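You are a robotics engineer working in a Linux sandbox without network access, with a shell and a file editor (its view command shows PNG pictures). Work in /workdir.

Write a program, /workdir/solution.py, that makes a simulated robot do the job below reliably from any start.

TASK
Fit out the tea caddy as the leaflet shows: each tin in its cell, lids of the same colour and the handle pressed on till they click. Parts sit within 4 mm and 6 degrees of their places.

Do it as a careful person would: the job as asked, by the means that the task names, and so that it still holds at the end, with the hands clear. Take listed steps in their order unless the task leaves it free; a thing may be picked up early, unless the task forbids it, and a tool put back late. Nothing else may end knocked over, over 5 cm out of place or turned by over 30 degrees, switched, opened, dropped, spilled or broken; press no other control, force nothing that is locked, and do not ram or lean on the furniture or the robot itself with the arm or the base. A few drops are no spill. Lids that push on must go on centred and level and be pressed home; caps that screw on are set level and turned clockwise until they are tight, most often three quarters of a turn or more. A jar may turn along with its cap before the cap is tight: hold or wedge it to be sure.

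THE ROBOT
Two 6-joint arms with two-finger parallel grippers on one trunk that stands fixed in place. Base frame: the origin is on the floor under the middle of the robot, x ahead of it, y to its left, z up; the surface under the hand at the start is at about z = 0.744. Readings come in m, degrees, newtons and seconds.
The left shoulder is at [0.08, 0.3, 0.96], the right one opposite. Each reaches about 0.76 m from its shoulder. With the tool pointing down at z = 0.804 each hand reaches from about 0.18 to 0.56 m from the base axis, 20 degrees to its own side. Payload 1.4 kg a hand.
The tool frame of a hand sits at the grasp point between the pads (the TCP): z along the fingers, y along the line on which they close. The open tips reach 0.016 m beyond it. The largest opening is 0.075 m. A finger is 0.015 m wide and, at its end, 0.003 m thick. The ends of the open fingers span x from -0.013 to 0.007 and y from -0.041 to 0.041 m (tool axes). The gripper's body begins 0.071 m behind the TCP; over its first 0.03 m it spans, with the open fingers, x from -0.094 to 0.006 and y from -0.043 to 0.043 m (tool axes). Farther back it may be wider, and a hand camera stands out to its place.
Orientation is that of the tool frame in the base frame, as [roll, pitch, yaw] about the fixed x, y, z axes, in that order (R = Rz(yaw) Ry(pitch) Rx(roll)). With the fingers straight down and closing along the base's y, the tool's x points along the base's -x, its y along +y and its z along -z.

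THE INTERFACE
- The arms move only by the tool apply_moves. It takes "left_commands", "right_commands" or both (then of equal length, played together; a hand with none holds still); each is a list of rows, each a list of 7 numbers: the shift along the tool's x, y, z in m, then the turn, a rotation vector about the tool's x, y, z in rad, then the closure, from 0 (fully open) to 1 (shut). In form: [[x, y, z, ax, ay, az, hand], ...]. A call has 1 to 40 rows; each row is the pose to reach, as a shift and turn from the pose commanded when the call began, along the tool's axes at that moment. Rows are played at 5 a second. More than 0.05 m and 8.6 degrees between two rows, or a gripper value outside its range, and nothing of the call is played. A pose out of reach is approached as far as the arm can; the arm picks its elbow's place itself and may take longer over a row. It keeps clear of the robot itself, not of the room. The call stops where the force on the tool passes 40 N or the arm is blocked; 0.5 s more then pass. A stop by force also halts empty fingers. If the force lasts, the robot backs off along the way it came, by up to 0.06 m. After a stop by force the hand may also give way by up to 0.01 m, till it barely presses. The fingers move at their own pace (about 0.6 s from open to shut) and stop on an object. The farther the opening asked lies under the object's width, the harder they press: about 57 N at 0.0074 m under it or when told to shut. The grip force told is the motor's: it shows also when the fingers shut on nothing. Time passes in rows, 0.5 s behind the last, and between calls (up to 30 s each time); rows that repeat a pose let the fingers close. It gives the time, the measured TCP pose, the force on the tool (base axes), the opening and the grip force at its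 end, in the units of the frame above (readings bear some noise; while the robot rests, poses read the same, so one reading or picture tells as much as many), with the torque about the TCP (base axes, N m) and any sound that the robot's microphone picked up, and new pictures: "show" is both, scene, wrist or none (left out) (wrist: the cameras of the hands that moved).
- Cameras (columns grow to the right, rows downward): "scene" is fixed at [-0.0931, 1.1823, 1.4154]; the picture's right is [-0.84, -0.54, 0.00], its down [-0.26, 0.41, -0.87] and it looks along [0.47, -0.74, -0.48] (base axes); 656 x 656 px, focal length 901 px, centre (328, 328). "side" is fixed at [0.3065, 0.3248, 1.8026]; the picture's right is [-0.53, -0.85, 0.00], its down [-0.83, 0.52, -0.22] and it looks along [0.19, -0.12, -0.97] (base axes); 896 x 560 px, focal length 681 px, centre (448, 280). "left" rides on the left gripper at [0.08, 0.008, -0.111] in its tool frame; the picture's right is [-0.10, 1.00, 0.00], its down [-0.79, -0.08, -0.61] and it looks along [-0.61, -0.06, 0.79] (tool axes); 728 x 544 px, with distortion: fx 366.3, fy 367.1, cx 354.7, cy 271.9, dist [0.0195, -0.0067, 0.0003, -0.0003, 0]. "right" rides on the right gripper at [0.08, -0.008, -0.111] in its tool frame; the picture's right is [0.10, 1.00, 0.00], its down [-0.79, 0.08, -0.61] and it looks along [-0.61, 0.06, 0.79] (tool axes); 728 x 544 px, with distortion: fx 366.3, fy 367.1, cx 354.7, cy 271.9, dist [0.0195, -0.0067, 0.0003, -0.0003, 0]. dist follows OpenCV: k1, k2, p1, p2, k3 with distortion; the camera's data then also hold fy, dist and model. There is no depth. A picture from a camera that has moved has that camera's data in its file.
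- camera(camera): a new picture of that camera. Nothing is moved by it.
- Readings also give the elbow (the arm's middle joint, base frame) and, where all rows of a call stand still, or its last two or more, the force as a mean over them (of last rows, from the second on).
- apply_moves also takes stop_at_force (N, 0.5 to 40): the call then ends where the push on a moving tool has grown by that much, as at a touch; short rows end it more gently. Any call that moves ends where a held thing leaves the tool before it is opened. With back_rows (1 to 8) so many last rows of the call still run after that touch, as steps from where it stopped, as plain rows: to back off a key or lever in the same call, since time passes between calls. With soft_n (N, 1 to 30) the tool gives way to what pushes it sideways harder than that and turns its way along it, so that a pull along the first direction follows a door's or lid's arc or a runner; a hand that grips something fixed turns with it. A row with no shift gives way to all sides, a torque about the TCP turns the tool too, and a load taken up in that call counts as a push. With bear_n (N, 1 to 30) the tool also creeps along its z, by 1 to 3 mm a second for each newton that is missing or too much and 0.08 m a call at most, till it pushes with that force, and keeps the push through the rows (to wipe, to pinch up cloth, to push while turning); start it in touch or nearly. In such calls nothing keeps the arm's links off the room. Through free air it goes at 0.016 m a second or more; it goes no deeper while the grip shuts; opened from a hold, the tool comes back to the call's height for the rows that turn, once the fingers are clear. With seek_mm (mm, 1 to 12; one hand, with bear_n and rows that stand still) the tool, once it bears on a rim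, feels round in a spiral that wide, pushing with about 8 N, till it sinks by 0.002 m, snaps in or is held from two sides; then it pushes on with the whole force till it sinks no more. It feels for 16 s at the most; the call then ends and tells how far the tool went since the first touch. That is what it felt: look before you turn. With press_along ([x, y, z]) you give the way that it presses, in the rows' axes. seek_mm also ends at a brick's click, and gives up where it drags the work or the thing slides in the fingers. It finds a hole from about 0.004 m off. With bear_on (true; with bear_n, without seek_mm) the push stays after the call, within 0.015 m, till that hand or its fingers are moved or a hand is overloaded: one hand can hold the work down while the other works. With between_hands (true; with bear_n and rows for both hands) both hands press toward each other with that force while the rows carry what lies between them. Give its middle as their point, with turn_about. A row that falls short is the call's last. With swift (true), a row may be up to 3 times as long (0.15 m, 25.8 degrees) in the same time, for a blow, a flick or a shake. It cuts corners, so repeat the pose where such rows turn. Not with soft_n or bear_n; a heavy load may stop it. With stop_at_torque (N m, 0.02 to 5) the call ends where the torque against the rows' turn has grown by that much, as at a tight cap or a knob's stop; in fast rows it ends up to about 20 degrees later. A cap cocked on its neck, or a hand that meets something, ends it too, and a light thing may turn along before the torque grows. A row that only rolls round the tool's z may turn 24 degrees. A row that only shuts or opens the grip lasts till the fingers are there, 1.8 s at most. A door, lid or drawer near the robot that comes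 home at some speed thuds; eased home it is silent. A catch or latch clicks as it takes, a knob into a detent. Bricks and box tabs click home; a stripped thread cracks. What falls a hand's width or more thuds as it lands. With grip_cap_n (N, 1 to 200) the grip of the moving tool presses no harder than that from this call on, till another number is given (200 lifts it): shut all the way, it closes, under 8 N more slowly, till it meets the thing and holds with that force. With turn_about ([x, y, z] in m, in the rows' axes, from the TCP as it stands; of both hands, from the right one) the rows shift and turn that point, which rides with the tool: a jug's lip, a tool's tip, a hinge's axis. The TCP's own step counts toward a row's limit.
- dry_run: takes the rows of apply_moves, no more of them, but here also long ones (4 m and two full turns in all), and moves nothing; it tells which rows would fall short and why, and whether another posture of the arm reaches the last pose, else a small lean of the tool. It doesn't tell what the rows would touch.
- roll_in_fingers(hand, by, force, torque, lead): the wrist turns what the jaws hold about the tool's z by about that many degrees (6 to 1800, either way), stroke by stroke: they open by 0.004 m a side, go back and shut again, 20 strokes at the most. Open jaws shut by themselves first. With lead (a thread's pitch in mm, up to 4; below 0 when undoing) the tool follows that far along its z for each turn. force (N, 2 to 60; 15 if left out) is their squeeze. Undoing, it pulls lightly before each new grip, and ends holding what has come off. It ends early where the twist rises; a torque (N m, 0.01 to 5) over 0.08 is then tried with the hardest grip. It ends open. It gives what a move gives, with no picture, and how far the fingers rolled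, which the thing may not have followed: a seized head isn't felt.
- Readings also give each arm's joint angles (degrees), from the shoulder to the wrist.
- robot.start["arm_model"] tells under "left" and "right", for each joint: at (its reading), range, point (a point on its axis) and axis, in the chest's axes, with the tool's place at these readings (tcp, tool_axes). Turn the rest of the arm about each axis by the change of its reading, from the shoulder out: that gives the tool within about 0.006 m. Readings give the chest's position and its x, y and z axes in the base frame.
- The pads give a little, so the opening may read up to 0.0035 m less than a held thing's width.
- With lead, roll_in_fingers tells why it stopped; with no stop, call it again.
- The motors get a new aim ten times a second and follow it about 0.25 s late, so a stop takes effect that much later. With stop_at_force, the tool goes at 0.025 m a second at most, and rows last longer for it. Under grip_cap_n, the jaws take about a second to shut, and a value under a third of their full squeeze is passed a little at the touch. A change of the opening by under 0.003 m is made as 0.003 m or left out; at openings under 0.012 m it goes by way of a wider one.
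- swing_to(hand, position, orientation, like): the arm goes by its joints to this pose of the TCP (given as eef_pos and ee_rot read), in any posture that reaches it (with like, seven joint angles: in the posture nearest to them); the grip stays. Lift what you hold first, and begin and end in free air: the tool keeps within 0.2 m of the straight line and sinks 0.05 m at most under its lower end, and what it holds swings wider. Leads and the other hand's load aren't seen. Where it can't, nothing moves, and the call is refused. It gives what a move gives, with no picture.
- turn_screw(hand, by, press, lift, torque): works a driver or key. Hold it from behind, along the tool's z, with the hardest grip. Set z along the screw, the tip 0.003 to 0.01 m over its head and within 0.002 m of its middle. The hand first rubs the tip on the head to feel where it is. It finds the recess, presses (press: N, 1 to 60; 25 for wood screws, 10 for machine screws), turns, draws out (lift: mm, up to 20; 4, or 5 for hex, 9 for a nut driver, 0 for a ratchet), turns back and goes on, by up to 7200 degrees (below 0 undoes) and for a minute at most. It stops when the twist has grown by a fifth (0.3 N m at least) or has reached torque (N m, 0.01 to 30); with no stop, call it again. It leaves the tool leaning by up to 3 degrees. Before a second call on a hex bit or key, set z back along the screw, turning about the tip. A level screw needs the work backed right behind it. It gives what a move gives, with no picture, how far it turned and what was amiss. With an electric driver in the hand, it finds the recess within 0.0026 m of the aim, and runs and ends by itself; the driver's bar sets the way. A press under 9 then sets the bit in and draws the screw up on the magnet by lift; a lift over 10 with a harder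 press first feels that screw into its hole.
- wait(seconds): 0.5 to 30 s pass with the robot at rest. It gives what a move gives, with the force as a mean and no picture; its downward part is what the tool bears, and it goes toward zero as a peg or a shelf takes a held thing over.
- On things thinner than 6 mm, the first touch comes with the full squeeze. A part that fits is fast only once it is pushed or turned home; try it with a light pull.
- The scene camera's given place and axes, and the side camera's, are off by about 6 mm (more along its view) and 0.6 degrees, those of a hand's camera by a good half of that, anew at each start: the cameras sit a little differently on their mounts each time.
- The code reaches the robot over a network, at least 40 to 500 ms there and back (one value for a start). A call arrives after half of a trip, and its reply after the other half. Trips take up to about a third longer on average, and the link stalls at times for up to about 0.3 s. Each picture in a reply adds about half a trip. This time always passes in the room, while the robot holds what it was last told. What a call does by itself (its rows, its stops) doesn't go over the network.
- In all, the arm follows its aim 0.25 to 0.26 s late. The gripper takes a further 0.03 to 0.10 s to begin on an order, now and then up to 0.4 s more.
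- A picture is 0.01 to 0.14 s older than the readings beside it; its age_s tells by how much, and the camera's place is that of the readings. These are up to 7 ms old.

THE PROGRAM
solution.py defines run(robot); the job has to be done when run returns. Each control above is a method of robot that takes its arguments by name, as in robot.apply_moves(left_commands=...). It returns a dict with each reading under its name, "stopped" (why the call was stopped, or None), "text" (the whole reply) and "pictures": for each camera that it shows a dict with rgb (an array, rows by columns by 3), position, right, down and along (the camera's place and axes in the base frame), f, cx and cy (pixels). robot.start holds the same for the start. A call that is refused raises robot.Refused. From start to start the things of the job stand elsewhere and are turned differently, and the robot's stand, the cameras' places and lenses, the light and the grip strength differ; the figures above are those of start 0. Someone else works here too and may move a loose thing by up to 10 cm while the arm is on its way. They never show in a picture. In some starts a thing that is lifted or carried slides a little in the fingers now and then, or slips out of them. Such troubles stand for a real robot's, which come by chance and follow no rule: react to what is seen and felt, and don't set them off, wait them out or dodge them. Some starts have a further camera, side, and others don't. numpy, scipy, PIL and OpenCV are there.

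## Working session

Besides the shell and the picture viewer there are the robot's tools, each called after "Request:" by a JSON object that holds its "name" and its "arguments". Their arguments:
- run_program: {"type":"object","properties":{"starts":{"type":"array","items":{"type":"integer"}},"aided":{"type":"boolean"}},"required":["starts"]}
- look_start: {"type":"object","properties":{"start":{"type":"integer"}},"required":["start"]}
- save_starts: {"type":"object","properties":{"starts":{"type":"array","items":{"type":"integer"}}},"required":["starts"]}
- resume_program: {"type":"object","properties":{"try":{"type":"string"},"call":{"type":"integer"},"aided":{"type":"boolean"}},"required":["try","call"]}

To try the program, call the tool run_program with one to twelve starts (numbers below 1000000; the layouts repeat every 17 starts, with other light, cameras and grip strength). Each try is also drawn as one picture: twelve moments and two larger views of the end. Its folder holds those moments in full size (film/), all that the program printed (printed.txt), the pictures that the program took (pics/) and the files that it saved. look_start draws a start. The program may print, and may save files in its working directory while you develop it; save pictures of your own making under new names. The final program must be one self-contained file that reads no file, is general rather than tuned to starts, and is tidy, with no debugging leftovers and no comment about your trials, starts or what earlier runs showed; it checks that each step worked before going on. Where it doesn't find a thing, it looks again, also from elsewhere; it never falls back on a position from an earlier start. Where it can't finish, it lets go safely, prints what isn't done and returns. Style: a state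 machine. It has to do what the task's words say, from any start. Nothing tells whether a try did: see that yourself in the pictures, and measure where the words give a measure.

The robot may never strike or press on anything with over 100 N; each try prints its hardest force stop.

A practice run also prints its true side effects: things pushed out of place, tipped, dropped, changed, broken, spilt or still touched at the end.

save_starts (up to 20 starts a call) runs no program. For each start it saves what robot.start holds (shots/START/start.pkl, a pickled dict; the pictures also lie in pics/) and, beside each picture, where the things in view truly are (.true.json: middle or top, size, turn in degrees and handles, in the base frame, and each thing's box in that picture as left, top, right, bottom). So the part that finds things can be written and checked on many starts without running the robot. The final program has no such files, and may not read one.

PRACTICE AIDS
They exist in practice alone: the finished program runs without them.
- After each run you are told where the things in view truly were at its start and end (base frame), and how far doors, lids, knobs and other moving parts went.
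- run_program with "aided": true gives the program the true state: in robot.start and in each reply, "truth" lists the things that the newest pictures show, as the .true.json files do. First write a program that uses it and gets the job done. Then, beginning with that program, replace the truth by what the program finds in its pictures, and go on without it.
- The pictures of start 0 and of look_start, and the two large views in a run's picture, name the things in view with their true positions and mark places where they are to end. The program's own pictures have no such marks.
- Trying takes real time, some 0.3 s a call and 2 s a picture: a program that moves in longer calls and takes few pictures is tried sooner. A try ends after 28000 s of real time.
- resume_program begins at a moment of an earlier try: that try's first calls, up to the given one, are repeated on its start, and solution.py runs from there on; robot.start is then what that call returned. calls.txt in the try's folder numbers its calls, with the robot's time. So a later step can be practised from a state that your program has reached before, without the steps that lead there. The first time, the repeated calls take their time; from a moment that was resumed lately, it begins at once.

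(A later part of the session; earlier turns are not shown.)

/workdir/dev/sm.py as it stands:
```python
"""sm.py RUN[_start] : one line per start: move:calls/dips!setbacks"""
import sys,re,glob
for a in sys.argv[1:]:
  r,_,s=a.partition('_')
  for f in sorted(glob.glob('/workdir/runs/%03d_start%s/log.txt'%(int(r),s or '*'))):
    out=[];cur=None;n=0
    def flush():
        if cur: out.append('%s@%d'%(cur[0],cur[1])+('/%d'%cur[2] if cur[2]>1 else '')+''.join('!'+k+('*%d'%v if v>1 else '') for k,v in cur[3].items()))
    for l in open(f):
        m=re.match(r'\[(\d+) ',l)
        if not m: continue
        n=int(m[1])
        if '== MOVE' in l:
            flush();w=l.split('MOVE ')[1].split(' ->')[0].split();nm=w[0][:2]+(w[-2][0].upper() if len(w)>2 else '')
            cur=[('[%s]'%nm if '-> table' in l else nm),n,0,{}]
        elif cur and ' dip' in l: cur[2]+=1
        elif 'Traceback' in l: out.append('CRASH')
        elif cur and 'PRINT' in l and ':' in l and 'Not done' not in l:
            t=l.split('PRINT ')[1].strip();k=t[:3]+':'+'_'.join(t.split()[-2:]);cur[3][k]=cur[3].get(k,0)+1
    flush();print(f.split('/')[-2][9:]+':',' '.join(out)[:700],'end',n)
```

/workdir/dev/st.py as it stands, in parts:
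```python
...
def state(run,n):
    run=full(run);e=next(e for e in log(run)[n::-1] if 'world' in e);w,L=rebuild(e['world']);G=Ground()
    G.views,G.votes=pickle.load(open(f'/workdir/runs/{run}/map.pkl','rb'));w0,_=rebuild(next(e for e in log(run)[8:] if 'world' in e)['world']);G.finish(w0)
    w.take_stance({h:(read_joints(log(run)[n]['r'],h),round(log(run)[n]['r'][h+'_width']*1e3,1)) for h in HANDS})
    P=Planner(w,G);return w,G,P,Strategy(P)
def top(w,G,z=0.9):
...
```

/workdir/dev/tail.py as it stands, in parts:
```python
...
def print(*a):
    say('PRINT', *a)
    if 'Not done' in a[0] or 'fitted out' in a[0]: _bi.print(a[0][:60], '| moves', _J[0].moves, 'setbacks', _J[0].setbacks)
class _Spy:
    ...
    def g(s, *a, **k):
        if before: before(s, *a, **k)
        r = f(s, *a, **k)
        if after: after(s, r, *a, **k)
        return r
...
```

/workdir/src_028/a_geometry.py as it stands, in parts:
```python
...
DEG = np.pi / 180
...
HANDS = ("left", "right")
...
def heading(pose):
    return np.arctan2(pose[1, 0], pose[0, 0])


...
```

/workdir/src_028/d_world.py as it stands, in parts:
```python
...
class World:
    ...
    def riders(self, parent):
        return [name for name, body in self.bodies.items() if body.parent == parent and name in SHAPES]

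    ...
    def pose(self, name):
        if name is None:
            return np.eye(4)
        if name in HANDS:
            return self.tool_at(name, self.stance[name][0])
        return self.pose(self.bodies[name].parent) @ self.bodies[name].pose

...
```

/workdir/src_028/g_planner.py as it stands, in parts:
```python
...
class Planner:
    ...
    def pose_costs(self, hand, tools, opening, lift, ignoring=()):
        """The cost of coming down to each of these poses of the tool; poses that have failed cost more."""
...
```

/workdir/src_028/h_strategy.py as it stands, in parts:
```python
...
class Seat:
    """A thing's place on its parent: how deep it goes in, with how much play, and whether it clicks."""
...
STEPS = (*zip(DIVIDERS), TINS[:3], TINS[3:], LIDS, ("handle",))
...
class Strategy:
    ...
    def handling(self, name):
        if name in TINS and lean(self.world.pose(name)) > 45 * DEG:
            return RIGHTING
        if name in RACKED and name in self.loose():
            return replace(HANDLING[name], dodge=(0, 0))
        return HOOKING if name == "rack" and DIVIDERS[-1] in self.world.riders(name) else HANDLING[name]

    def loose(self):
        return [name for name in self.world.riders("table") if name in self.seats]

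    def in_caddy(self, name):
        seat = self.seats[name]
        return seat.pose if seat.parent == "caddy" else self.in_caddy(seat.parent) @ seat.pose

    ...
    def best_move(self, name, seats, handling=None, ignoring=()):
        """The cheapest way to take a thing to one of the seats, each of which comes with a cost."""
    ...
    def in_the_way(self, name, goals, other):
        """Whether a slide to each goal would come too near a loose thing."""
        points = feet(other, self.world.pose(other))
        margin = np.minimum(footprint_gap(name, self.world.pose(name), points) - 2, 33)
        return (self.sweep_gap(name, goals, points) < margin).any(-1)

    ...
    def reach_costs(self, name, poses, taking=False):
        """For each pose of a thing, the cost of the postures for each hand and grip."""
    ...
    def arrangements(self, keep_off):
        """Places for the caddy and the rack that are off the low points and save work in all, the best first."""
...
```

Request:
{"name": "run_program", "arguments": {"starts": [10,22,70,69,36,42,43,27,12,16,6,13], "aided": true}}

```text
start 10: the program ran to its end; ended at 1826 s after 661 calls; force stops 0; side effects: none; picture: runs/028_start10/film.png
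truly, at the start (base frame, m): tea caddy middle [0.589, 0.099, 0.765], turned -105.0 degrees; long divider middle [0.57, -0.166, 0.767], turned -101.0 degrees; short divider middle [0.491, -0.15, 0.767], turned -101.0 degrees; short divider middle [0.531, -0.158, 0.767], turned -101.0 degrees; green tea tin middle [0.493, 0.503, 0.778], turned 131.0 degrees; red tea tin middle [0.753, 0.211, 0.778], turned 7.0 degrees; yellow tea tin middle [0.544, 0.361, 0.778], turned 153.0 degrees; blue tea tin middle [0.716, 0.053, 0.778], turned 108.0 degrees; orange tea tin middle [0.681, 0.45, 0.778], turned 3.0 degrees; purple tea tin middle [0.472, 0.182, 0.778], turned 46.0 degrees; green tin lid middle [0.439, -0.003, 0.75], turned 5.0 degrees; red tin lid middle [0.368, 0.181, 0.75], turned 164.0 degrees; yellow tin lid middle [0.44, -0.313, 0.75], turned -146.0 degrees; blue tin lid middle [0.793, -0.158, 0.75], turned -36.0 degrees; orange tin lid middle [0.337, -0.13, 0.75], turned -81.0 degrees; purple tin lid middle [0.454, 0.364, 0.75], turned -61.0 degrees
truly, at the end (base frame, m): tea caddy middle [0.442, 0.071, 0.765], turned -104.0 degrees; long divider middle [0.442, 0.072, 0.768], turned -104.0 degrees; short divider middle [0.435, 0.043, 0.768], turned 166.0 degrees; short divider middle [0.449, 0.1, 0.768], turned 166.0 degrees; green tea tin middle [0.483, 0.123, 0.784], turned 85.0 degrees; red tea tin middle [0.47, 0.066, 0.784], turned -87.0 degrees; yellow tea tin middle [0.455, 0.008, 0.784], turned 108.0 degrees; blue tea tin middle [0.427, 0.135, 0.784], turned 156.0 degrees; orange tea tin middle [0.412, 0.078, 0.784], turned 19.0 degrees; purple tea tin middle [0.398, 0.024, 0.784], turned 103.0 degrees; green tin lid middle [0.483, 0.123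, 0.818], turned 100.0 degrees; red tin lid middle [0.47, 0.066, 0.818], turned -119.0 degrees; yellow tin lid middle [0.455, 0.008, 0.818], turned 142.0 degrees; blue tin lid middle [0.427, 0.135, 0.818], turned -19.0 degrees; orange tin lid middle [0.412, 0.078, 0.818], turned -55.0 degrees; purple tin lid middle [0.398, 0.024, 0.818], turned -126.0 degrees
The caddy is fitted out. | moves 26 setbacks 0

start 22: the program ran to its end; ended at 1385 s after 547 calls; force stops 0; side effects: none; picture: runs/028_start22/film.png
truly, at the start (base frame, m): tea caddy middle [0.465, 0.143, 0.758], turned -78.0 degrees; long divider middle [0.607, -0.085, 0.76], turned -88.0 degrees; short divider middle [0.527, -0.088, 0.76], turned -88.0 degrees; short divider middle [0.567, -0.087, 0.76], turned -88.0 degrees; green tea tin middle [0.281, 0.463, 0.771], turned -79.0 degrees; red tea tin middle [0.626, 0.22, 0.771], turned -108.0 degrees; yellow tea tin middle [0.508, 0.325, 0.771], turned 66.0 degrees; blue tea tin middle [0.635, 0.434, 0.771], turned -120.0 degrees; orange tea tin middle [0.353, 0.302, 0.771], turned 52.0 degrees; purple tea tin middle [0.519, 0.489, 0.771], turned -115.0 degrees; green tin lid middle [0.423, -0.032, 0.743], turned -137.0 degrees; red tin lid middle [0.219, 0.238, 0.743], turned -95.0 degrees; yellow tin lid middle [0.439, -0.172, 0.743], turned 114.0 degrees; blue tin lid middle [0.317, -0.013, 0.743], turned -158.0 degrees; orange tin lid middle [0.459, -0.28, 0.743], turned -19.0 degrees; purple tin lid middle [0.315, 0.174, 0.743], turned -156.0 degrees
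truly, at the end (base frame, m): tea caddy middle [0.42, 0.144, 0.758], turned -89.0 degrees; long divider middle [0.42, 0.144, 0.761], turned -89.0 degrees; short divider middle [0.419, 0.174, 0.761], turned 1.0 degrees; short divider middle [0.421, 0.115, 0.761], turned 1.0 degrees; green tea tin middle [0.446, 0.206, 0.777], turned 153.0 degrees; red tea tin middle [0.448, 0.146, 0.777], turned -157.0 degrees; yellow tea tin middle [0.449, 0.085, 0.777], turned 37.0 degrees; blue tea tin middle [0.387, 0.203, 0.777], turned -89.0 degrees; orange tea tin middle [0.389, 0.143, 0.777], turned 161.0 degrees; purple tea tin middle [0.391, 0.085, 0.777], turned -162.0 degrees; green tin lid middle [0.446, 0.206, 0.811], turned -87.0 degrees; red tin lid middle [0.448, 0.146, 0.811], turned 15.0 degrees; yellow tin lid middle [0.449, 0.085, 0.811], turned 6.0 degrees; blue tin lid middle [0.387, 0.203, 0.811], turned -146.0 degrees; orange tin lid middle [0.389, 0.143, 0.811], turned -37.0 degrees; purple tin lid middle [0.391, 0.085, 0.811], turned -34.0 degrees
The caddy is fitted out. | moves 24 setbacks 0

start 70: the program ran to its end; ended at 1737 s after 658 calls; force stops 0; side effects: none; picture: runs/028_start70/film.png
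truly, at the start (base frame, m): tea caddy middle [0.642, -0.117, 0.766], turned 22.0 degrees; long divider middle [0.796, -0.335, 0.768], turned -68.0 degrees; short divider middle [0.722, -0.365, 0.768], turned -68.0 degrees; short divider middle [0.759, -0.35, 0.768], turned -68.0 degrees; green tea tin middle [0.546, 0.238, 0.78], turned -81.0 degrees; red tea tin middle [0.681, 0.178, 0.78], turned 118.0 degrees; yellow tea tin middle [0.487, 0.085, 0.78], turned 83.0 degrees; blue tea tin middle [0.451, 0.184, 0.78], turned 109.0 degrees; orange tea tin middle [0.529, 0.001, 0.78], turned 161.0 degrees; purple tea tin middle [0.624, 0.299, 0.78], turned -33.0 degrees; green tin lid middle [0.49, -0.212, 0.751], turned 1.0 degrees; red tin lid middle [0.396, 0.1, 0.751], turned 15.0 degrees; yellow tin lid middle [0.617, -0.265, 0.751], turned -79.0 degrees; blue tin lid middle [0.55, -0.512, 0.751], turned -179.0 degrees; orange tin lid middle [0.626, -0.396, 0.751], turned -4.0 degrees; purple tin lid middle [0.649, 0.056, 0.751], turned 20.0 degrees
truly, at the end (base frame, m): tea caddy middle [0.496, -0.045, 0.766], turned -1.0 degrees; long divider middle [0.496, -0.044, 0.769], turned -1.0 degrees; short divider middle [0.525, -0.045, 0.769], turned 89.0 degrees; short divider middle [0.466, -0.044, 0.769], turned 89.0 degrees; green tea tin middle [0.436, -0.013, 0.786], turned -112.0 degrees; red tea tin middle [0.494, -0.015, 0.786], turned 87.0 degrees; yellow tea tin middle [0.553, -0.018, 0.786], turned 74.0 degrees; blue tea tin middle [0.434, -0.071, 0.786], turned 79.0 degrees; orange tea tin middle [0.495, -0.073, 0.786], turned 138.0 degrees; purple tea tin middle [0.552, -0.073, 0.786], turned -114.0 degrees; green tin lid middle [0.436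, -0.013, 0.819], turned -153.0 degrees; red tin lid middle [0.494, -0.015, 0.819], turned 3.0 degrees; yellow tin lid middle [0.553, -0.018, 0.819], turned -10.0 degrees; blue tin lid middle [0.434, -0.071, 0.819], turned 19.0 degrees; orange tin lid middle [0.495, -0.073, 0.819], turned 124.0 degrees; purple tin lid middle [0.552, -0.073, 0.819], turned -12.0 degrees
The caddy is fitted out. | moves 27 setbacks 0

start 69: the program ran to its end; ended at 1159 s after 491 calls; force stops 0; side effects: none; picture: runs/028_start69/film.png
truly, at the start (base frame, m): tea caddy middle [0.468, 0.4, 0.763], turned -81.0 degrees; long divider middle [0.557, 0.129, 0.765], turned -63.0 degrees; short divider middle [0.486, 0.093, 0.765], turned -63.0 degrees; short divider middle [0.521, 0.111, 0.765], turned -63.0 degrees; green tea tin middle [0.629, 0.735, 0.777], turned 151.0 degrees; red tea tin middle [0.229, 0.677, 0.777], turned 131.0 degrees; yellow tea tin middle [0.477, 0.584, 0.777], turned 60.0 degrees; blue tea tin middle [0.299, 0.345, 0.777], turned -74.0 degrees; orange tea tin middle [0.465, 0.724, 0.777], turned -119.0 degrees; purple tea tin middle [0.592, 0.388, 0.777], turned 38.0 degrees; green tin lid middle [0.364, 0.274, 0.748], turned 171.0 degrees; red tin lid middle [0.33, 0.438, 0.748], turned 24.0 degrees; yellow tin lid middle [0.313, 0.186, 0.748], turned 17.0 degrees; blue tin lid middle [0.389, 0.0, 0.748], turned -130.0 degrees; orange tin lid middle [0.331, 0.08, 0.748], turned -29.0 degrees; purple tin lid middle [0.32, 0.579, 0.748], turned 157.0 degrees
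truly, at the end (base frame, m): tea caddy middle [0.462, 0.399, 0.763], turned -81.0 degrees; long divider middle [0.462, 0.399, 0.766], turned 99.0 degrees; short divider middle [0.457, 0.427, 0.766], turned 9.0 degrees; short divider middle [0.466, 0.37, 0.766], turned 9.0 degrees; green tea tin middle [0.479, 0.463, 0.783], turned 70.0 degrees; red tea tin middle [0.491, 0.403, 0.783], turned -120.0 degrees; yellow tea tin middle [0.498, 0.347, 0.783], turned -150.0 degrees; blue tea tin middle [0.422, 0.452, 0.783], turned 44.0 degrees; orange tea tin middle [0.431, 0.392, 0.783], turned 172.0 degrees; purple tea tin middle [0.44, 0.336, 0.783], turned 7.0 degrees; green tin lid middle [0.479, 0.463, 0.816], turned -170.0 degrees; red tin lid middle [0.491, 0.403, 0.816], turned -7.0 degrees; yellow tin lid middle [0.498, 0.347, 0.816], turned 115.0 degrees; blue tin lid middle [0.422, 0.452, 0.816], turned -112.0 degrees; orange tin lid middle [0.431, 0.392, 0.816], turned 60.0 degrees; purple tin lid middle [0.44, 0.336, 0.816], turned 156.0 degrees
The caddy is fitted out. | moves 17 setbacks 0

start 36: the program ran to its end; ended at 1399 s after 601 calls; force stops 0; side effects: none; picture: runs/028_start36/film.png
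truly, at the start (base frame, m): tea caddy middle [0.539, 0.169, 0.765], turned 22.0 degrees; long divider middle [0.694, -0.048, 0.767], turned -68.0 degrees; short divider middle [0.62, -0.078, 0.767], turned -68.0 degrees; short divider middle [0.657, -0.063, 0.767], turned -68.0 degrees; green tea tin middle [0.443, 0.524, 0.778], turned -81.0 degrees; red tea tin middle [0.579, 0.465, 0.778], turned 118.0 degrees; yellow tea tin middle [0.384, 0.372, 0.778], turned 83.0 degrees; blue tea tin middle [0.349, 0.47, 0.778], turned 109.0 degrees; orange tea tin middle [0.427, 0.288, 0.778], turned 161.0 degrees; purple tea tin middle [0.522, 0.586, 0.778], turned -33.0 degrees; green tin lid middle [0.387, 0.075, 0.75], turned 1.0 degrees; red tin lid middle [0.293, 0.386, 0.75], turned 15.0 degrees; yellow tin lid middle [0.514, 0.022, 0.75], turned -79.0 degrees; blue tin lid middle [0.448, -0.225, 0.75], turned -179.0 degrees; orange tin lid middle [0.524, -0.109, 0.75], turned -4.0 degrees; purple tin lid middle [0.547, 0.343, 0.75], turned 20.0 degrees
truly, at the end (base frame, m): tea caddy middle [0.49, 0.171, 0.765], turned 47.0 degrees; long divider middle [0.489, 0.171, 0.768], turned 47.0 degrees; short divider middle [0.51, 0.192, 0.768], turned -43.0 degrees; short divider middle [0.469, 0.149, 0.768], turned -43.0 degrees; green tea tin middle [0.427, 0.15, 0.784], turned 67.0 degrees; red tea tin middle [0.466, 0.191, 0.784], turned 124.0 degrees; yellow tea tin middle [0.507, 0.235, 0.784], turned -70.0 degrees; blue tea tin middle [0.467, 0.108, 0.784], turned -74.0 degrees; orange tea tin middle [0.51, 0.153, 0.784], turned 117.0 degrees; purple tea tin middle [0.548, 0.193, 0.784], turned -77.0 degrees; green tin lid middle [0.427, 0.15, 0.818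], turned -163.0 degrees; red tin lid middle [0.466, 0.191, 0.818], turned 81.0 degrees; yellow tin lid middle [0.507, 0.235, 0.818], turned -72.0 degrees; blue tin lid middle [0.467, 0.108, 0.818], turned 129.0 degrees; orange tin lid middle [0.51, 0.153, 0.818], turned -138.0 degrees; purple tin lid middle [0.548, 0.193, 0.818], turned 17.0 degrees
The caddy is fitted out. | moves 22 setbacks 0

start 42: the program ran to its end; ended at 1538 s after 637 calls; force stops 0; side effects: none; picture: runs/028_start42/film.png
truly, at the start (base frame, m): tea caddy middle [0.494, 0.036, 0.757], turned -99.0 degrees; long divider middle [0.545, -0.237, 0.759], turned -95.0 degrees; short divider middle [0.465, -0.229, 0.759], turned -95.0 degrees; short divider middle [0.505, -0.233, 0.759], turned -95.0 degrees; green tea tin middle [0.544, 0.247, 0.77], turned 81.0 degrees; red tea tin middle [0.38, 0.448, 0.77], turned 11.0 degrees; yellow tea tin middle [0.628, 0.027, 0.77], turned -85.0 degrees; blue tea tin middle [0.471, 0.361, 0.77], turned 102.0 degrees; orange tea tin middle [0.285, 0.355, 0.77], turned -72.0 degrees; purple tea tin middle [0.626, 0.363, 0.77], turned 75.0 degrees; green tin lid middle [0.344, 0.115, 0.742], turned 19.0 degrees; red tin lid middle [0.368, 0.203, 0.742], turned -9.0 degrees; yellow tin lid middle [0.35, -0.198, 0.742], turned 3.0 degrees; blue tin lid middle [0.34, -0.103, 0.742], turned 99.0 degrees; orange tin lid middle [0.334, 0.006, 0.742], turned -67.0 degrees; purple tin lid middle [0.367, 0.31, 0.742], turned -166.0 degrees
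truly, at the end (base frame, m): tea caddy middle [0.489, 0.034, 0.757], turned -99.0 degrees; long divider middle [0.488, 0.035, 0.76], turned -99.0 degrees; short divider middle [0.484, 0.006, 0.76], turned 171.0 degrees; short divider middle [0.493, 0.064, 0.76], turned 171.0 degrees; green tea tin middle [0.525, 0.09, 0.776], turned 63.0 degrees; red tea tin middle [0.516, 0.031, 0.776], turned -68.0 degrees; yellow tea tin middle [0.506, -0.026, 0.776], turned -144.0 degrees; blue tea tin middle [0.469, 0.098, 0.776], turned 12.0 degrees; orange tea tin middle [0.458, 0.041, 0.776], turned 139.0 degrees; purple tea tin middle [0.449, -0.016, 0.776], turned 108.0 degrees; green tin lid middle [0.525, 0.09, 0.81], turned 17.0 degrees; red tin lid middle [0.516, 0.031, 0.81], turned -119.0 degrees; yellow tin lid middle [0.506, -0.026, 0.81], turned -86.0 degrees; blue tin lid middle [0.469, 0.098, 0.81], turned -80.0 degrees; orange tin lid middle [0.458, 0.041, 0.81], turned -66.0 degrees; purple tin lid middle [0.449, -0.016, 0.81], turned 55.0 degrees
The caddy is fitted out. | moves 18 setbacks 0

start 43: the program ran to its end; ended at 1409 s after 581 calls; force stops 0; side effects: none; picture: runs/028_start43/film.png
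truly, at the start (base frame, m): tea caddy middle [0.482, 0.144, 0.753], turned -85.0 degrees; long divider middle [0.565, -0.155, 0.755], turned -94.0 degrees; short divider middle [0.485, -0.15, 0.755], turned -94.0 degrees; short divider middle [0.525, -0.152, 0.755], turned -94.0 degrees; green tea tin middle [0.607, 0.458, 0.766], turned 79.0 degrees; red tea tin middle [0.592, 0.355, 0.766], turned -136.0 degrees; yellow tea tin middle [0.347, 0.438, 0.766], turned -161.0 degrees; blue tea tin middle [0.411, 0.338, 0.766], turned -121.0 degrees; orange tea tin middle [0.312, 0.214, 0.766], turned -99.0 degrees; purple tea tin middle [0.656, 0.248, 0.766], turned 144.0 degrees; green tin lid middle [0.423, -0.021, 0.738], turned -21.0 degrees; red tin lid middle [0.331, 0.343, 0.738], turned -87.0 degrees; yellow tin lid middle [0.34, -0.047, 0.738], turned -98.0 degrees; blue tin lid middle [0.351, -0.207, 0.738], turned -92.0 degrees; orange tin lid middle [0.332, -0.128, 0.738], turned -61.0 degrees; purple tin lid middle [0.344, 0.094, 0.738], turned -21.0 degrees
truly, at the end (base frame, m): tea caddy middle [0.427, 0.114, 0.753], turned -84.0 degrees; long divider middle [0.426, 0.114, 0.756], turned -84.0 degrees; short divider middle [0.423, 0.144, 0.756], turned 6.0 degrees; short divider middle [0.429, 0.085, 0.756], turned -174.0 degrees; green tea tin middle [0.447, 0.178, 0.772], turned -13.0 degrees; red tea tin middle [0.453, 0.12, 0.772], turned 152.0 degrees; yellow tea tin middle [0.46, 0.061, 0.772], turned 46.0 degrees; blue tea tin middle [0.389, 0.171, 0.772], turned -85.0 degrees; orange tea tin middle [0.395, 0.112, 0.772], turned 15.0 degrees; purple tea tin middle [0.402, 0.054, 0.772], turned 121.0 degrees; green tin lid middle [0.447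, 0.178, 0.806], turned 166.0 degrees; red tin lid middle [0.453, 0.12, 0.806], turned -31.0 degrees; yellow tin lid middle [0.46, 0.061, 0.806], turned 108.0 degrees; blue tin lid middle [0.389, 0.171, 0.806], turned -65.0 degrees; orange tin lid middle [0.395, 0.112, 0.806], turned -14.0 degrees; purple tin lid middle [0.402, 0.054, 0.806], turned -3.0 degrees
The caddy is fitted out. | moves 23 setbacks 1

start 27: the program ran to its end; ended at 1473 s after 555 calls; force stops 0; side effects: none; picture: runs/028_start27/film.png
truly, at the start (base frame, m): tea caddy middle [0.528, 0.063, 0.754], turned -105.0 degrees; long divider middle [0.509, -0.202, 0.756], turned -101.0 degrees; short divider middle [0.43, -0.186, 0.756], turned -101.0 degrees; short divider middle [0.47, -0.194, 0.756], turned -101.0 degrees; green tea tin middle [0.431, 0.468, 0.767], turned 131.0 degrees; red tea tin middle [0.692, 0.175, 0.767], turned 7.0 degrees; yellow tea tin middle [0.483, 0.326, 0.767], turned 153.0 degrees; blue tea tin middle [0.655, 0.018, 0.767], turned 108.0 degrees; orange tea tin middle [0.62, 0.415, 0.767], turned 3.0 degrees; purple tea tin middle [0.41, 0.147, 0.767], turned 46.0 degrees; green tin lid middle [0.378, -0.039, 0.739], turned 5.0 degrees; red tin lid middle [0.307, 0.146, 0.739], turned 164.0 degrees; yellow tin lid middle [0.379, -0.348, 0.739], turned -146.0 degrees; blue tin lid middle [0.731, -0.193, 0.739], turned -36.0 degrees; orange tin lid middle [0.276, -0.165, 0.739], turned -81.0 degrees; purple tin lid middle [0.393, 0.328, 0.739], turned -61.0 degrees
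truly, at the end (base frame, m): tea caddy middle [0.521, 0.061, 0.754], turned -104.0 degrees; long divider middle [0.52, 0.061, 0.757], turned -105.0 degrees; short divider middle [0.528, 0.09, 0.757], turned -15.0 degrees; short divider middle [0.513, 0.033, 0.757], turned 165.0 degrees; green tea tin middle [0.564, 0.112, 0.773], turned 79.0 degrees; red tea tin middle [0.547, 0.054, 0.773], turned 53.0 degrees; yellow tea tin middle [0.532, -0.003, 0.773], turned 77.0 degrees; blue tea tin middle [0.505, 0.124, 0.773], turned 156.0 degrees; orange tea tin middle [0.491, 0.071, 0.773], turned -80.0 degrees; purple tea tin middle [0.476, 0.014, 0.773], turned 13.0 degrees; green tin lid middle [0.564, 0.112, 0.807], turned 41.0 degrees; red tin lid middle [0.547, 0.054, 0.807], turned -140.0 degrees; yellow tin lid middle [0.532, -0.003, 0.807], turned -22.0 degrees; blue tin lid middle [0.505, 0.124, 0.807], turned 0.0 degrees; orange tin lid middle [0.491, 0.071, 0.807], turned -67.0 degrees; purple tin lid middle [0.476, 0.014, 0.807], turned 155.0 degrees
The caddy is fitted out. | moves 19 setbacks 1

start 12: the program ran to its end; ended at 138 s after 42 calls; force stops 0; side effects: none; picture: runs/028_start12/film.png
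truly, at the start (base frame, m): tea caddy middle [0.536, 0.145, 0.767], turned -81.0 degrees; long divider middle [0.663, -0.119, 0.769], turned -65.0 degrees; short divider middle [0.59, -0.153, 0.769], turned -65.0 degrees; short divider middle [0.627, -0.136, 0.769], turned -65.0 degrees; green tea tin middle [0.435, 0.392, 0.781], turned -107.0 degrees; red tea tin middle [0.522, 0.357, 0.781], turned 16.0 degrees; yellow tea tin middle [0.451, 0.311, 0.781], turned 161.0 degrees; blue tea tin middle [0.692, 0.19, 0.781], turned -87.0 degrees; orange tea tin middle [0.352, 0.333, 0.781], turned 62.0 degrees; purple tea tin middle [0.626, 0.325, 0.781], turned 166.0 degrees; green tin lid middle [0.418, 0.054, 0.752], turned 116.0 degrees; red tin lid middle [0.327, 0.232, 0.752], turned -133.0 degrees; yellow tin lid middle [0.386, 0.146, 0.752], turned -61.0 degrees; blue tin lid middle [0.442, -0.215, 0.752], turned -12.0 degrees; orange tin lid middle [0.484, -0.068, 0.752], turned -163.0 degrees; purple tin lid middle [0.386, -0.09, 0.752], turned 180.0 degrees
truly, at the end (base frame, m): tea caddy middle [0.536, 0.145, 0.767], turned -81.0 degrees; long divider middle [0.632, -0.134, 0.769], turned -65.0 degrees; short divider middle [0.558, -0.169, 0.769], turned -65.0 degrees; short divider middle [0.596, -0.152, 0.769], turned -65.0 degrees; green tea tin middle [0.435, 0.392, 0.781], turned -107.0 degrees; red tea tin middle [0.522, 0.357, 0.781], turned 16.0 degrees; yellow tea tin middle [0.451, 0.311, 0.781], turned 161.0 degrees; blue tea tin middle [0.692, 0.19, 0.781], turned -87.0 degrees; orange tea tin middle [0.352, 0.333, 0.781], turned 62.0 degrees; purple tea tin middle [0.626, 0.325, 0.781], turned 166.0 degrees; green tin lid middle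 [0.418, 0.054, 0.752], turned 116.0 degrees; red tin lid middle [0.327, 0.232, 0.752], turned -133.0 degrees; yellow tin lid middle [0.386, 0.146, 0.752], turned -61.0 degrees; blue tin lid middle [0.442, -0.215, 0.752], turned -12.0 degrees; orange tin lid middle [0.449, -0.033, 0.752], turned 37.0 degrees; purple tin lid middle [0.386, -0.09, 0.752], turned 180.0 degrees
Not done: long divider, first short divider, second short di | moves 4 setbacks 0

start 16: the program ran to its end; ended at 2070 s after 837 calls; force stops 0; side effects: none; picture: runs/028_start16/film.png
truly, at the start (base frame, m): tea caddy middle [0.529, 0.007, 0.767], turned 89.0 degrees; long divider middle [0.507, -0.235, 0.769], turned -100.0 degrees; short divider middle [0.429, -0.221, 0.769], turned -100.0 degrees; short divider middle [0.468, -0.228, 0.769], turned -100.0 degrees; green tea tin middle [0.632, 0.293, 0.78], turned -26.0 degrees; red tea tin middle [0.442, 0.346, 0.78], turned 94.0 degrees; yellow tea tin middle [0.459, 0.265, 0.78], turned -13.0 degrees; blue tea tin middle [0.758, 0.318, 0.78], turned -97.0 degrees; orange tea tin middle [0.659, 0.008, 0.78], turned -160.0 degrees; purple tea tin middle [0.718, 0.12, 0.78], turned -73.0 degrees; green tin lid middle [0.367, -0.124, 0.752], turned 75.0 degrees; red tin lid middle [0.466, 0.177, 0.752], turned 157.0 degrees; yellow tin lid middle [0.665, -0.11, 0.752], turned 134.0 degrees; blue tin lid middle [0.317, -0.224, 0.752], turned 169.0 degrees; orange tin lid middle [0.389, -0.385, 0.752], turned -58.0 degrees; purple tin lid middle [0.409, 0.094, 0.752], turned 13.0 degrees
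truly, at the end (base frame, m): tea caddy middle [0.512, 0.011, 0.767], turned 86.0 degrees; long divider middle [0.512, 0.011, 0.77], turned -94.0 degrees; short divider middle [0.514, 0.041, 0.77], turned 176.0 degrees; short divider middle [0.51, -0.018, 0.77], turned 176.0 degrees; green tea tin middle [0.477, -0.045, 0.786], turned -69.0 degrees; red tea tin middle [0.481, 0.016, 0.786], turned 23.0 degrees; yellow tea tin middle [0.486, 0.074, 0.786], turned 149.0 degrees; blue tea tin middle [0.537, -0.049, 0.786], turned -91.0 degrees; orange tea tin middle [0.54, 0.007, 0.786], turned -173.0 degrees; purple tea tin middle [0.547, 0.07, 0.786], turned -76.0 degrees; green tin lid middle [0.477, -0.045, 0.82], turned 172.0 degrees; red tin lid middle [0.481, 0.016, 0.82], turned 124.0 degrees; yellow tin lid middle [0.486, 0.074, 0.82], turned 102.0 degrees; blue tin lid middle [0.537, -0.049, 0.82], turned -75.0 degrees; orange tin lid middle [0.54, 0.007, 0.82], turned 68.0 degrees; purple tin lid middle [0.547, 0.07, 0.82], turned 0.0 degrees
The caddy is fitted out. | moves 19 setbacks 3

start 6: the program ran to its end; ended at 1573 s after 650 calls; force stops 0; side effects: none; picture: runs/028_start6/film.png
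truly, at the start (base frame, m): tea caddy middle [0.553, -0.002, 0.768], turned -92.0 degrees; long divider middle [0.609, -0.289, 0.77], turned -86.0 degrees; short divider middle [0.529, -0.294, 0.77], turned -86.0 degrees; short divider middle [0.569, -0.291, 0.77], turned -86.0 degrees; green tea tin middle [0.386, 0.334, 0.782], turned 132.0 degrees; red tea tin middle [0.568, 0.179, 0.782], turned -149.0 degrees; yellow tea tin middle [0.476, 0.211, 0.782], turned -85.0 degrees; blue tea tin middle [0.562, 0.38, 0.782], turned -80.0 degrees; orange tea tin middle [0.673, 0.276, 0.782], turned 144.0 degrees; purple tea tin middle [0.66, 0.182, 0.782], turned 125.0 degrees; green tin lid middle [0.42, -0.052, 0.753], turned 148.0 degrees; red tin lid middle [0.383, 0.058, 0.753], turned -41.0 degrees; yellow tin lid middle [0.445, -0.207, 0.753], turned 73.0 degrees; blue tin lid middle [0.785, -0.267, 0.753], turned 31.0 degrees; orange tin lid middle [0.359, -0.256, 0.753], turned -91.0 degrees; purple tin lid middle [0.357, -0.165, 0.753], turned 63.0 degrees
truly, at the end (base frame, m): tea caddy middle [0.446, -0.02, 0.768], turned -117.0 degrees; long divider middle [0.445, -0.02, 0.771], turned 63.0 degrees; short divider middle [0.459, 0.006, 0.771], turned -27.0 degrees; short divider middle [0.432, -0.047, 0.771], turned -27.0 degrees; green tea tin middle [0.498, 0.021, 0.788], turned -86.0 degrees; red tea tin middle [0.47, -0.032, 0.788], turned 144.0 degrees; yellow tea tin middle [0.443, -0.085, 0.788], turned -91.0 degrees; blue tea tin middle [0.444, 0.046, 0.788], turned -129.0 degrees; orange tea tin middle [0.418, -0.008, 0.788], turned 156.0 degrees; purple tea tin middle [0.39, -0.06, 0.788], turned 157.0 degrees; green tin lid middle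 [0.498, 0.021, 0.821], turned 132.0 degrees; red tin lid middle [0.47, -0.032, 0.821], turned 112.0 degrees; yellow tin lid middle [0.443, -0.085, 0.821], turned -3.0 degrees; blue tin lid middle [0.444, 0.046, 0.821], turned 24.0 degrees; orange tin lid middle [0.418, -0.008, 0.821], turned 1.0 degrees; purple tin lid middle [0.39, -0.06, 0.821], turned 126.0 degrees
The caddy is fitted out. | moves 29 setbacks 0

start 13: the program ran to its end; ended at 1582 s after 674 calls; force stops 0; side effects: none; picture: runs/028_start13/film.png
truly, at the start (base frame, m): tea caddy middle [0.462, 0.107, 0.757], turned -81.0 degrees; long divider middle [0.609, -0.185, 0.759], turned -80.0 degrees; short divider middle [0.53, -0.198, 0.759], turned -80.0 degrees; short divider middle [0.57, -0.191, 0.759], turned -80.0 degrees; green tea tin middle [0.286, 0.414, 0.77], turned 126.0 degrees; red tea tin middle [0.567, 0.496, 0.77], turned 149.0 degrees; yellow tea tin middle [0.499, 0.297, 0.77], turned -113.0 degrees; blue tea tin middle [0.367, 0.309, 0.77], turned -40.0 degrees; orange tea tin middle [0.485, 0.46, 0.77], turned 160.0 degrees; purple tea tin middle [0.617, 0.233, 0.77], turned 11.0 degrees; green tin lid middle [0.313, 0.01, 0.742], turned -88.0 degrees; red tin lid middle [0.323, 0.122, 0.742], turned 144.0 degrees; yellow tin lid middle [0.441, -0.211, 0.742], turned -70.0 degrees; blue tin lid middle [0.34, -0.068, 0.742], turned -172.0 degrees; orange tin lid middle [0.742, -0.163, 0.742], turned 178.0 degrees; purple tin lid middle [0.28, 0.271, 0.742], turned -127.0 degrees
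truly, at the end (base frame, m): tea caddy middle [0.437, 0.026, 0.757], turned -80.0 degrees; long divider middle [0.437, 0.026, 0.76], turned -80.0 degrees; short divider middle [0.432, 0.055, 0.76], turned -170.0 degrees; short divider middle [0.442, -0.003, 0.76], turned -170.0 degrees; green tea tin middle [0.454, 0.09, 0.776], turned 158.0 degrees; red tea tin middle [0.468, 0.033, 0.776], turned 69.0 degrees; yellow tea tin middle [0.478, -0.028, 0.776], turned -142.0 degrees; blue tea tin middle [0.396, 0.08, 0.776], turned -167.0 degrees; orange tea tin middle [0.406, 0.02, 0.776], turned -179.0 degrees; purple tea tin middle [0.417, -0.038, 0.776], turned 1.0 degrees; green tin lid middle [0.454, 0.09, 0.81], turned 82.0 degrees; red tin lid middle [0.468, 0.033, 0.81], turned -15.0 degrees; yellow tin lid middle [0.478, -0.028, 0.81], turned -41.0 degrees; blue tin lid middle [0.396, 0.08, 0.81], turned -151.0 degrees; orange tin lid middle [0.406, 0.02, 0.81], turned -56.0 degrees; purple tin lid middle [0.417, -0.038, 0.81], turned -67.0 degrees
The caddy is fitted out. | moves 24 setbacks 1
```

```bash
cd /workdir; export OMP_NUM_THREADS=1; python dev/sm.py 28; cut -c1-150 runs/028_start12/log.txt | grep -v "  look" | sed -n 1,70p
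```

```text
10: [grL]@8 [puT]@25 [ca]@42 loD@63 fiD@114 seD@159 grT@201 reT@225 yeT@255 blT@283 orT@310 puT@337 grL@365 reL@394 yeL@419 yeL@423 orL@449 puL@474 [blL]@497 [blL]@501 [blL]@512 [ha]@526 [blL]@557 blL@576/3 ha@624 end 661
12: [orL]@8 [ra]@25 end 42
13: [ca]@8 [yeL]@27 [ra]@43 loD@60 fiD@110 seD@154 yeT@183 reT@217 grT@242 puT@266 orT@290 blT@315 yeL@339 reL@372 grL@395 puL@421 blL@444 [orL]@470 [ha]@482 [ra]@502 orL@514/5!ENT:go_in ha@612 [ra]@654 end 674
16: loD@8/4 fiD@165 seD@209 grT@256 yeT@284 reT@313 puT@344 orT@370 blT@398 puL@428 puL@435 orL@468 blL@498 yeL@525/12!ENT:go_in!PRE:doesn't_click!PRE:measured_one yeL@712 reL@739/2 grL@774 ha@797 end 837
22: [ca]@8 [grL]@25 [yeL]@44 [ra]@59 loD@78 fiD@115/2 seD@158 yeT@195 reT@220 grT@247 puT@273 orT@299 blT@324 yeL@350 reL@372 grL@394 puL@417 orL@445 blL@468 ha@489 [ra]@524 end 547
27: loD@8 fiD@53/2 seD@105 grT@141 reT@165 yeT@191 blT@214 blT@218 orT@245 puT@269 grL@297/2 reL@332 yeL@357 blL@390/5!ENT:go_in orL@459 puL@484 ha@509 end 555
36: [orL]@8 [yeL]@26 [ra]@44 [ca]@65 loD@87 fiD@125 seD@166 yeT@205 reT@240 grT@268 puT@295 orT@321 blT@350 puL@375 orL@398 yeL@423 blL@445 reL@472 grL@498 ha@521/2 [ra]@580 end 601
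42: loD@8/5 fiD@163 seD@212 grT@255 reT@285 yeT@312 yeT@316 blT@347 orT@373 puT@404 grL@433 reL@459 yeL@485/2 blL@524 orL@553 puL@579 ha@608 end 637
43: [ca]@8 [ra]@28 [grL]@42 [ra]@59 loD@73 fiD@124 seD@179 yeT@218 reT@244 grT@272 puT@298 orT@323 blT@349 yeL@372 reL@397 grL@421 puL@446!LIF:measured_one puL@457 orL@478 blL@500 ha@523 [ra]@563 end 581
6: [grL]@8 [ca]@25 [yeL]@43 [ra]@59 [ra]@75 loD@88 fiD@121 seD@162 grT@204 reT@235 yeT@261 yeT@264 blT@291 orT@315 puT@343 grL@370/2 reL@404 yeL@432 orL@461 puL@483 [blL]@507 [ha]@524 [ra]@543 blL@555 ha@592 [ra]@630 end 650
69: loD@8 fiD@47 seD@84 yeT@113 reT@140 grT@164 puT@195 orT@223 blT@250 yeL@276 reL@305 grL@337 puL@369 orL@396 blL@417 ha@446 end 491
70: [orT]@8 [ca]@28 [ca]@32 [yeL]@58 [blL]@74 [orL]@91 [ra]@108 [ra]@134 loD@153 fiD@185 seD@227 yeT@273 reT@302 grT@329 puT@357 orT@383 blT@410 yeL@444 puL@470 reL@494 orL@518 grL@539 blL@560 ha@583 [ra]@620 [ra]@642 end 658
[0 0] SURVEY
[8 21] == MOVE orange lid right -> table cost 4.4 tilt 1 from [485. -66.] to [450. -30.]
[8 21] REACH
[12 41] GRIP
[13 44]   settle 1 2 [ 1.7 -2.   1.7  0.  -0.2 -0.8]
[14 46]   go [ 0.4  0.4  0.3  0.  -0.1 -0.2] [-50.2  -4.5   0. ] lean [0. 0.]
[14 46]   settle 0 1.50 [ 0.4  0.4  0.3  0.  -0.1 -0.2]
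[15 48]   fingers 0.00 50.60 58.80
[15 48] LIFT
[16 50]   go [ 1.9 -0.3  3.6 -0.  -0.3 -0. ] [-49.4  -2.2  25.5] lean [-0.2 -0.7]
[16 50] CARRY
[19 64] ENTER
[20 67]   settle 1 1.69 [-2.1  1.3 -6.3 -0.1  0.3  0.3]
[21 69]   dip [-1.1  0.4 -0.2] lean [-0.3 -0.2]
[21 69] RELEASE
[22 70]   push [0. 0. 0.] felt [-2.9, -3.6, 0.3] [-1.1  0.3 -0.2] lean [-0.3 -0.2]
[23 72]   fingers 56 55.60 0.10
[24 74]   go [ 0.1 -0.2  3.2  0.  -0.  -0. ] [-0.  0.  0.] lean [0. 0.]
[24 74] CHECK
[25 75] == MOVE rack right -> table cost 1.6 tilt 25 from [ 665. -116.] to [ 620. -137.]
[25 75] REACH
[28 91] GRIP
[30 98]   settle 2 2 [ 0.3 -1.4  1.   0.  -0.1 -0.3]
[31 100]   go [ 0.4 -0.8  0.7  0.  -0.  -0.2] [ 1.7 47.3  0.   1.7 46.4  0. ] lean [0. 0.]
[31 100] SLIDE
[32 101]   push [-0. -0.  0.] felt [1.4, -0.3, -0.9] [ 1.7 47.3  0.   1.7 46.4  0. ] lean [0. 0.]
[33 103]   go [ 3.4 -2.2  0.4  0.  -0.3  0. ] [ 1.7 47.3  0.   1.7 46.4  0. ] lean [0. 0.]
[34 106]   go [-0.7 -1.6 -2.   0.1  0.1  0.2] [ 1.7 47.3  0.   1.7 46.4  0. ] lean [0. 0.]
[35 108]   go [-2.8 -0.3 -3.5 -0.   0.5 -0. ] [ 1.7 47.3  0.   1.7 46.4  0. ] lean [0. 0.]
[36 110]   go [-2.6 -0.3 -3.5  0.   0.5 -0. ] [ 1.7 47.3  0.   1.7 46.4  0. ] lean [0. 0.]
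[36 110] RELEASE
[37 111]   push [0. 0. 0.] felt [1.9, -0.2, -0.9] [0.2 3.4 0.  0.2 3.5 0. ] lean [0. 0.]
[38 112]   fingers 70 69.70 0.10
[39 115]   go [-0.1 -0.2 -0.2 -0.   0.  -0. ] [0.2 3.4 0.  0.2 3.5 0. ] lean [0. 0.]
[39 115] CHECK
[40 116] FINISH
[42 138] PRINT Not done: long divider, first short divider, second short divider, green tin, red tin, yellow tin, blue tin, orange tin, purple tin, gr
```

```bash
cd /workdir; export OMP_NUM_THREADS=1; grep "look" runs/028_start12/log.txt | tail -4 | cut -c1-150; python - <<'E'
import sys; sys.path.insert(0,'/workdir/dev')
from st import *
for n in (8,40):
    w,G,P,S=state('28_12',n);S.todo=[n for s in STEPS for n in s]
    print(n,'rack',w.pose('rack')[:3,3],heading(w.pose('rack'))/DEG,'caddy',w.pose('caddy')[:3,3])
    name='long divider';H=S.handling(name)
    for hand in HANDS:
        t=P.pose_costs(hand,w.pose(name)@H.takes,H.opening,H.lift,tuple(set(w.riders('rack'))-{name}));g=P.pose_costs(hand,w.pose('caddy')@S.seats[name].pose@H.grips,H.parting,H.lift,(name,))
        print(hand,t.min(),g.min(),(t+g.min(0)).min())
    rc=S.reach_costs(name,(w.pose('caddy')@S.in_caddy(name))[None])+S.reach_costs(name,w.pose(name)[None],True);print('reach',rc.min())
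    t=time.time()
    for goals in islice(S.arrangements(np.zeros((0,3))),8):
        seats = {name: [(Seat("table", inv(w.pose("table")) @ goal), 0)] for name, goal in goals.items()}
        print({k:(v[:2,3].round(),round(heading(v)/DEG)) for k,v in goals.items()},[bool(S.best_move(k,seats[k],ignoring=(*S.loose(),*goals))) for k in goals],[o for o in S.loose() for k in goals if S.in_the_way(k,goals[k],o)])
cv2.imwrite('/workdir/v/a.png',top(w,G))
E
```

```text
[25 75]   look rl ca orL 12 [-0.7  0.2 -0.2] lean [0.1 0.1]
[28 91]   look r ca ra 7 [ 1.7 47.3  0.   1.7 46.4  0. ] lean [0. 0.]
[40 116]   look rl ca ra 13 [ 0.9 13.7  0.   0.9 15.   0. ] lean [0. 0.]
[42 138]   look lrs ca ra grL reL yeL blL orL puL grT reT yeT blT orT puT loD fiSD ha 17 
8 rack [ 664.43 -116.07  743.6 ] -65.1652466657842 caddy [536.05 148.4  743.6 ]
left inf 0.0023926194445660675 inf
right inf inf inf
reach inf
{'rack': (array([ 619., -137.]), -65)} [True] ['orange lid']
{'rack': (array([ 628., -133.]), -65)} [True] ['orange lid']
{'rack': (array([ 637., -129.]), -65)} [True] ['orange lid']
{'caddy': (array([516.,  88.]), 100), 'rack': (array([ 619., -137.]), -65)} [True, True] ['orange lid']
{'caddy': (array([516., 128.]), 100), 'rack': (array([ 619., -137.]), -65)} [True, True] ['orange lid']
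{'caddy': (array([496., 168.]), 124), 'rack': (array([ 619., -137.]), -65)} [True, True] ['orange lid']
{'caddy': (array([536., 168.]), 100), 'rack': (array([ 619., -137.]), -65)} [True, True] ['orange lid']
{'caddy': (array([476.,  68.]), 76), 'rack': (array([ 583., -154.]), -65)} [True, True] ['green lid', 'orange lid', 'orange lid']
40 rack [ 623.   -135.47  744.2 ] -65.06162330868406 caddy [536.31 148.77 744.2 ]
left inf 0.0023748861939396067 inf
right inf inf inf
reach 3.58648802299121
{'rack': (array([ 550., -169.]), -65)} [True] ['blue lid']
{'caddy': (array([496., 149.]), 112), 'rack': (array([ 550., -169.]), -65)} [True, True] ['blue lid']
{'caddy': (array([516., 109.]), 112), 'rack': (array([ 550., -169.]), -65)} [True, True] ['blue lid']
{'caddy': (array([516., 189.]), 112), 'rack': (array([ 550., -169.]), -65)} [True, True] ['blue lid']
{'caddy': (array([536., 149.]), 88), 'rack': (array([ 550., -169.]), -65)} [True, True] ['blue lid']
{'caddy': (array([556., 189.]), 124), 'rack': (array([ 550., -169.]), -65)} [True, True] ['blue lid']
{'caddy': (array([476., 189.]), 112), 'rack': (array([ 550., -169.]), -65)} [True, True] ['blue lid', 'yellow tin']
{'caddy': (array([576., 149.]), 100), 'rack': (array([ 550., -169.]), -65)} [True, True] ['blue lid']
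```

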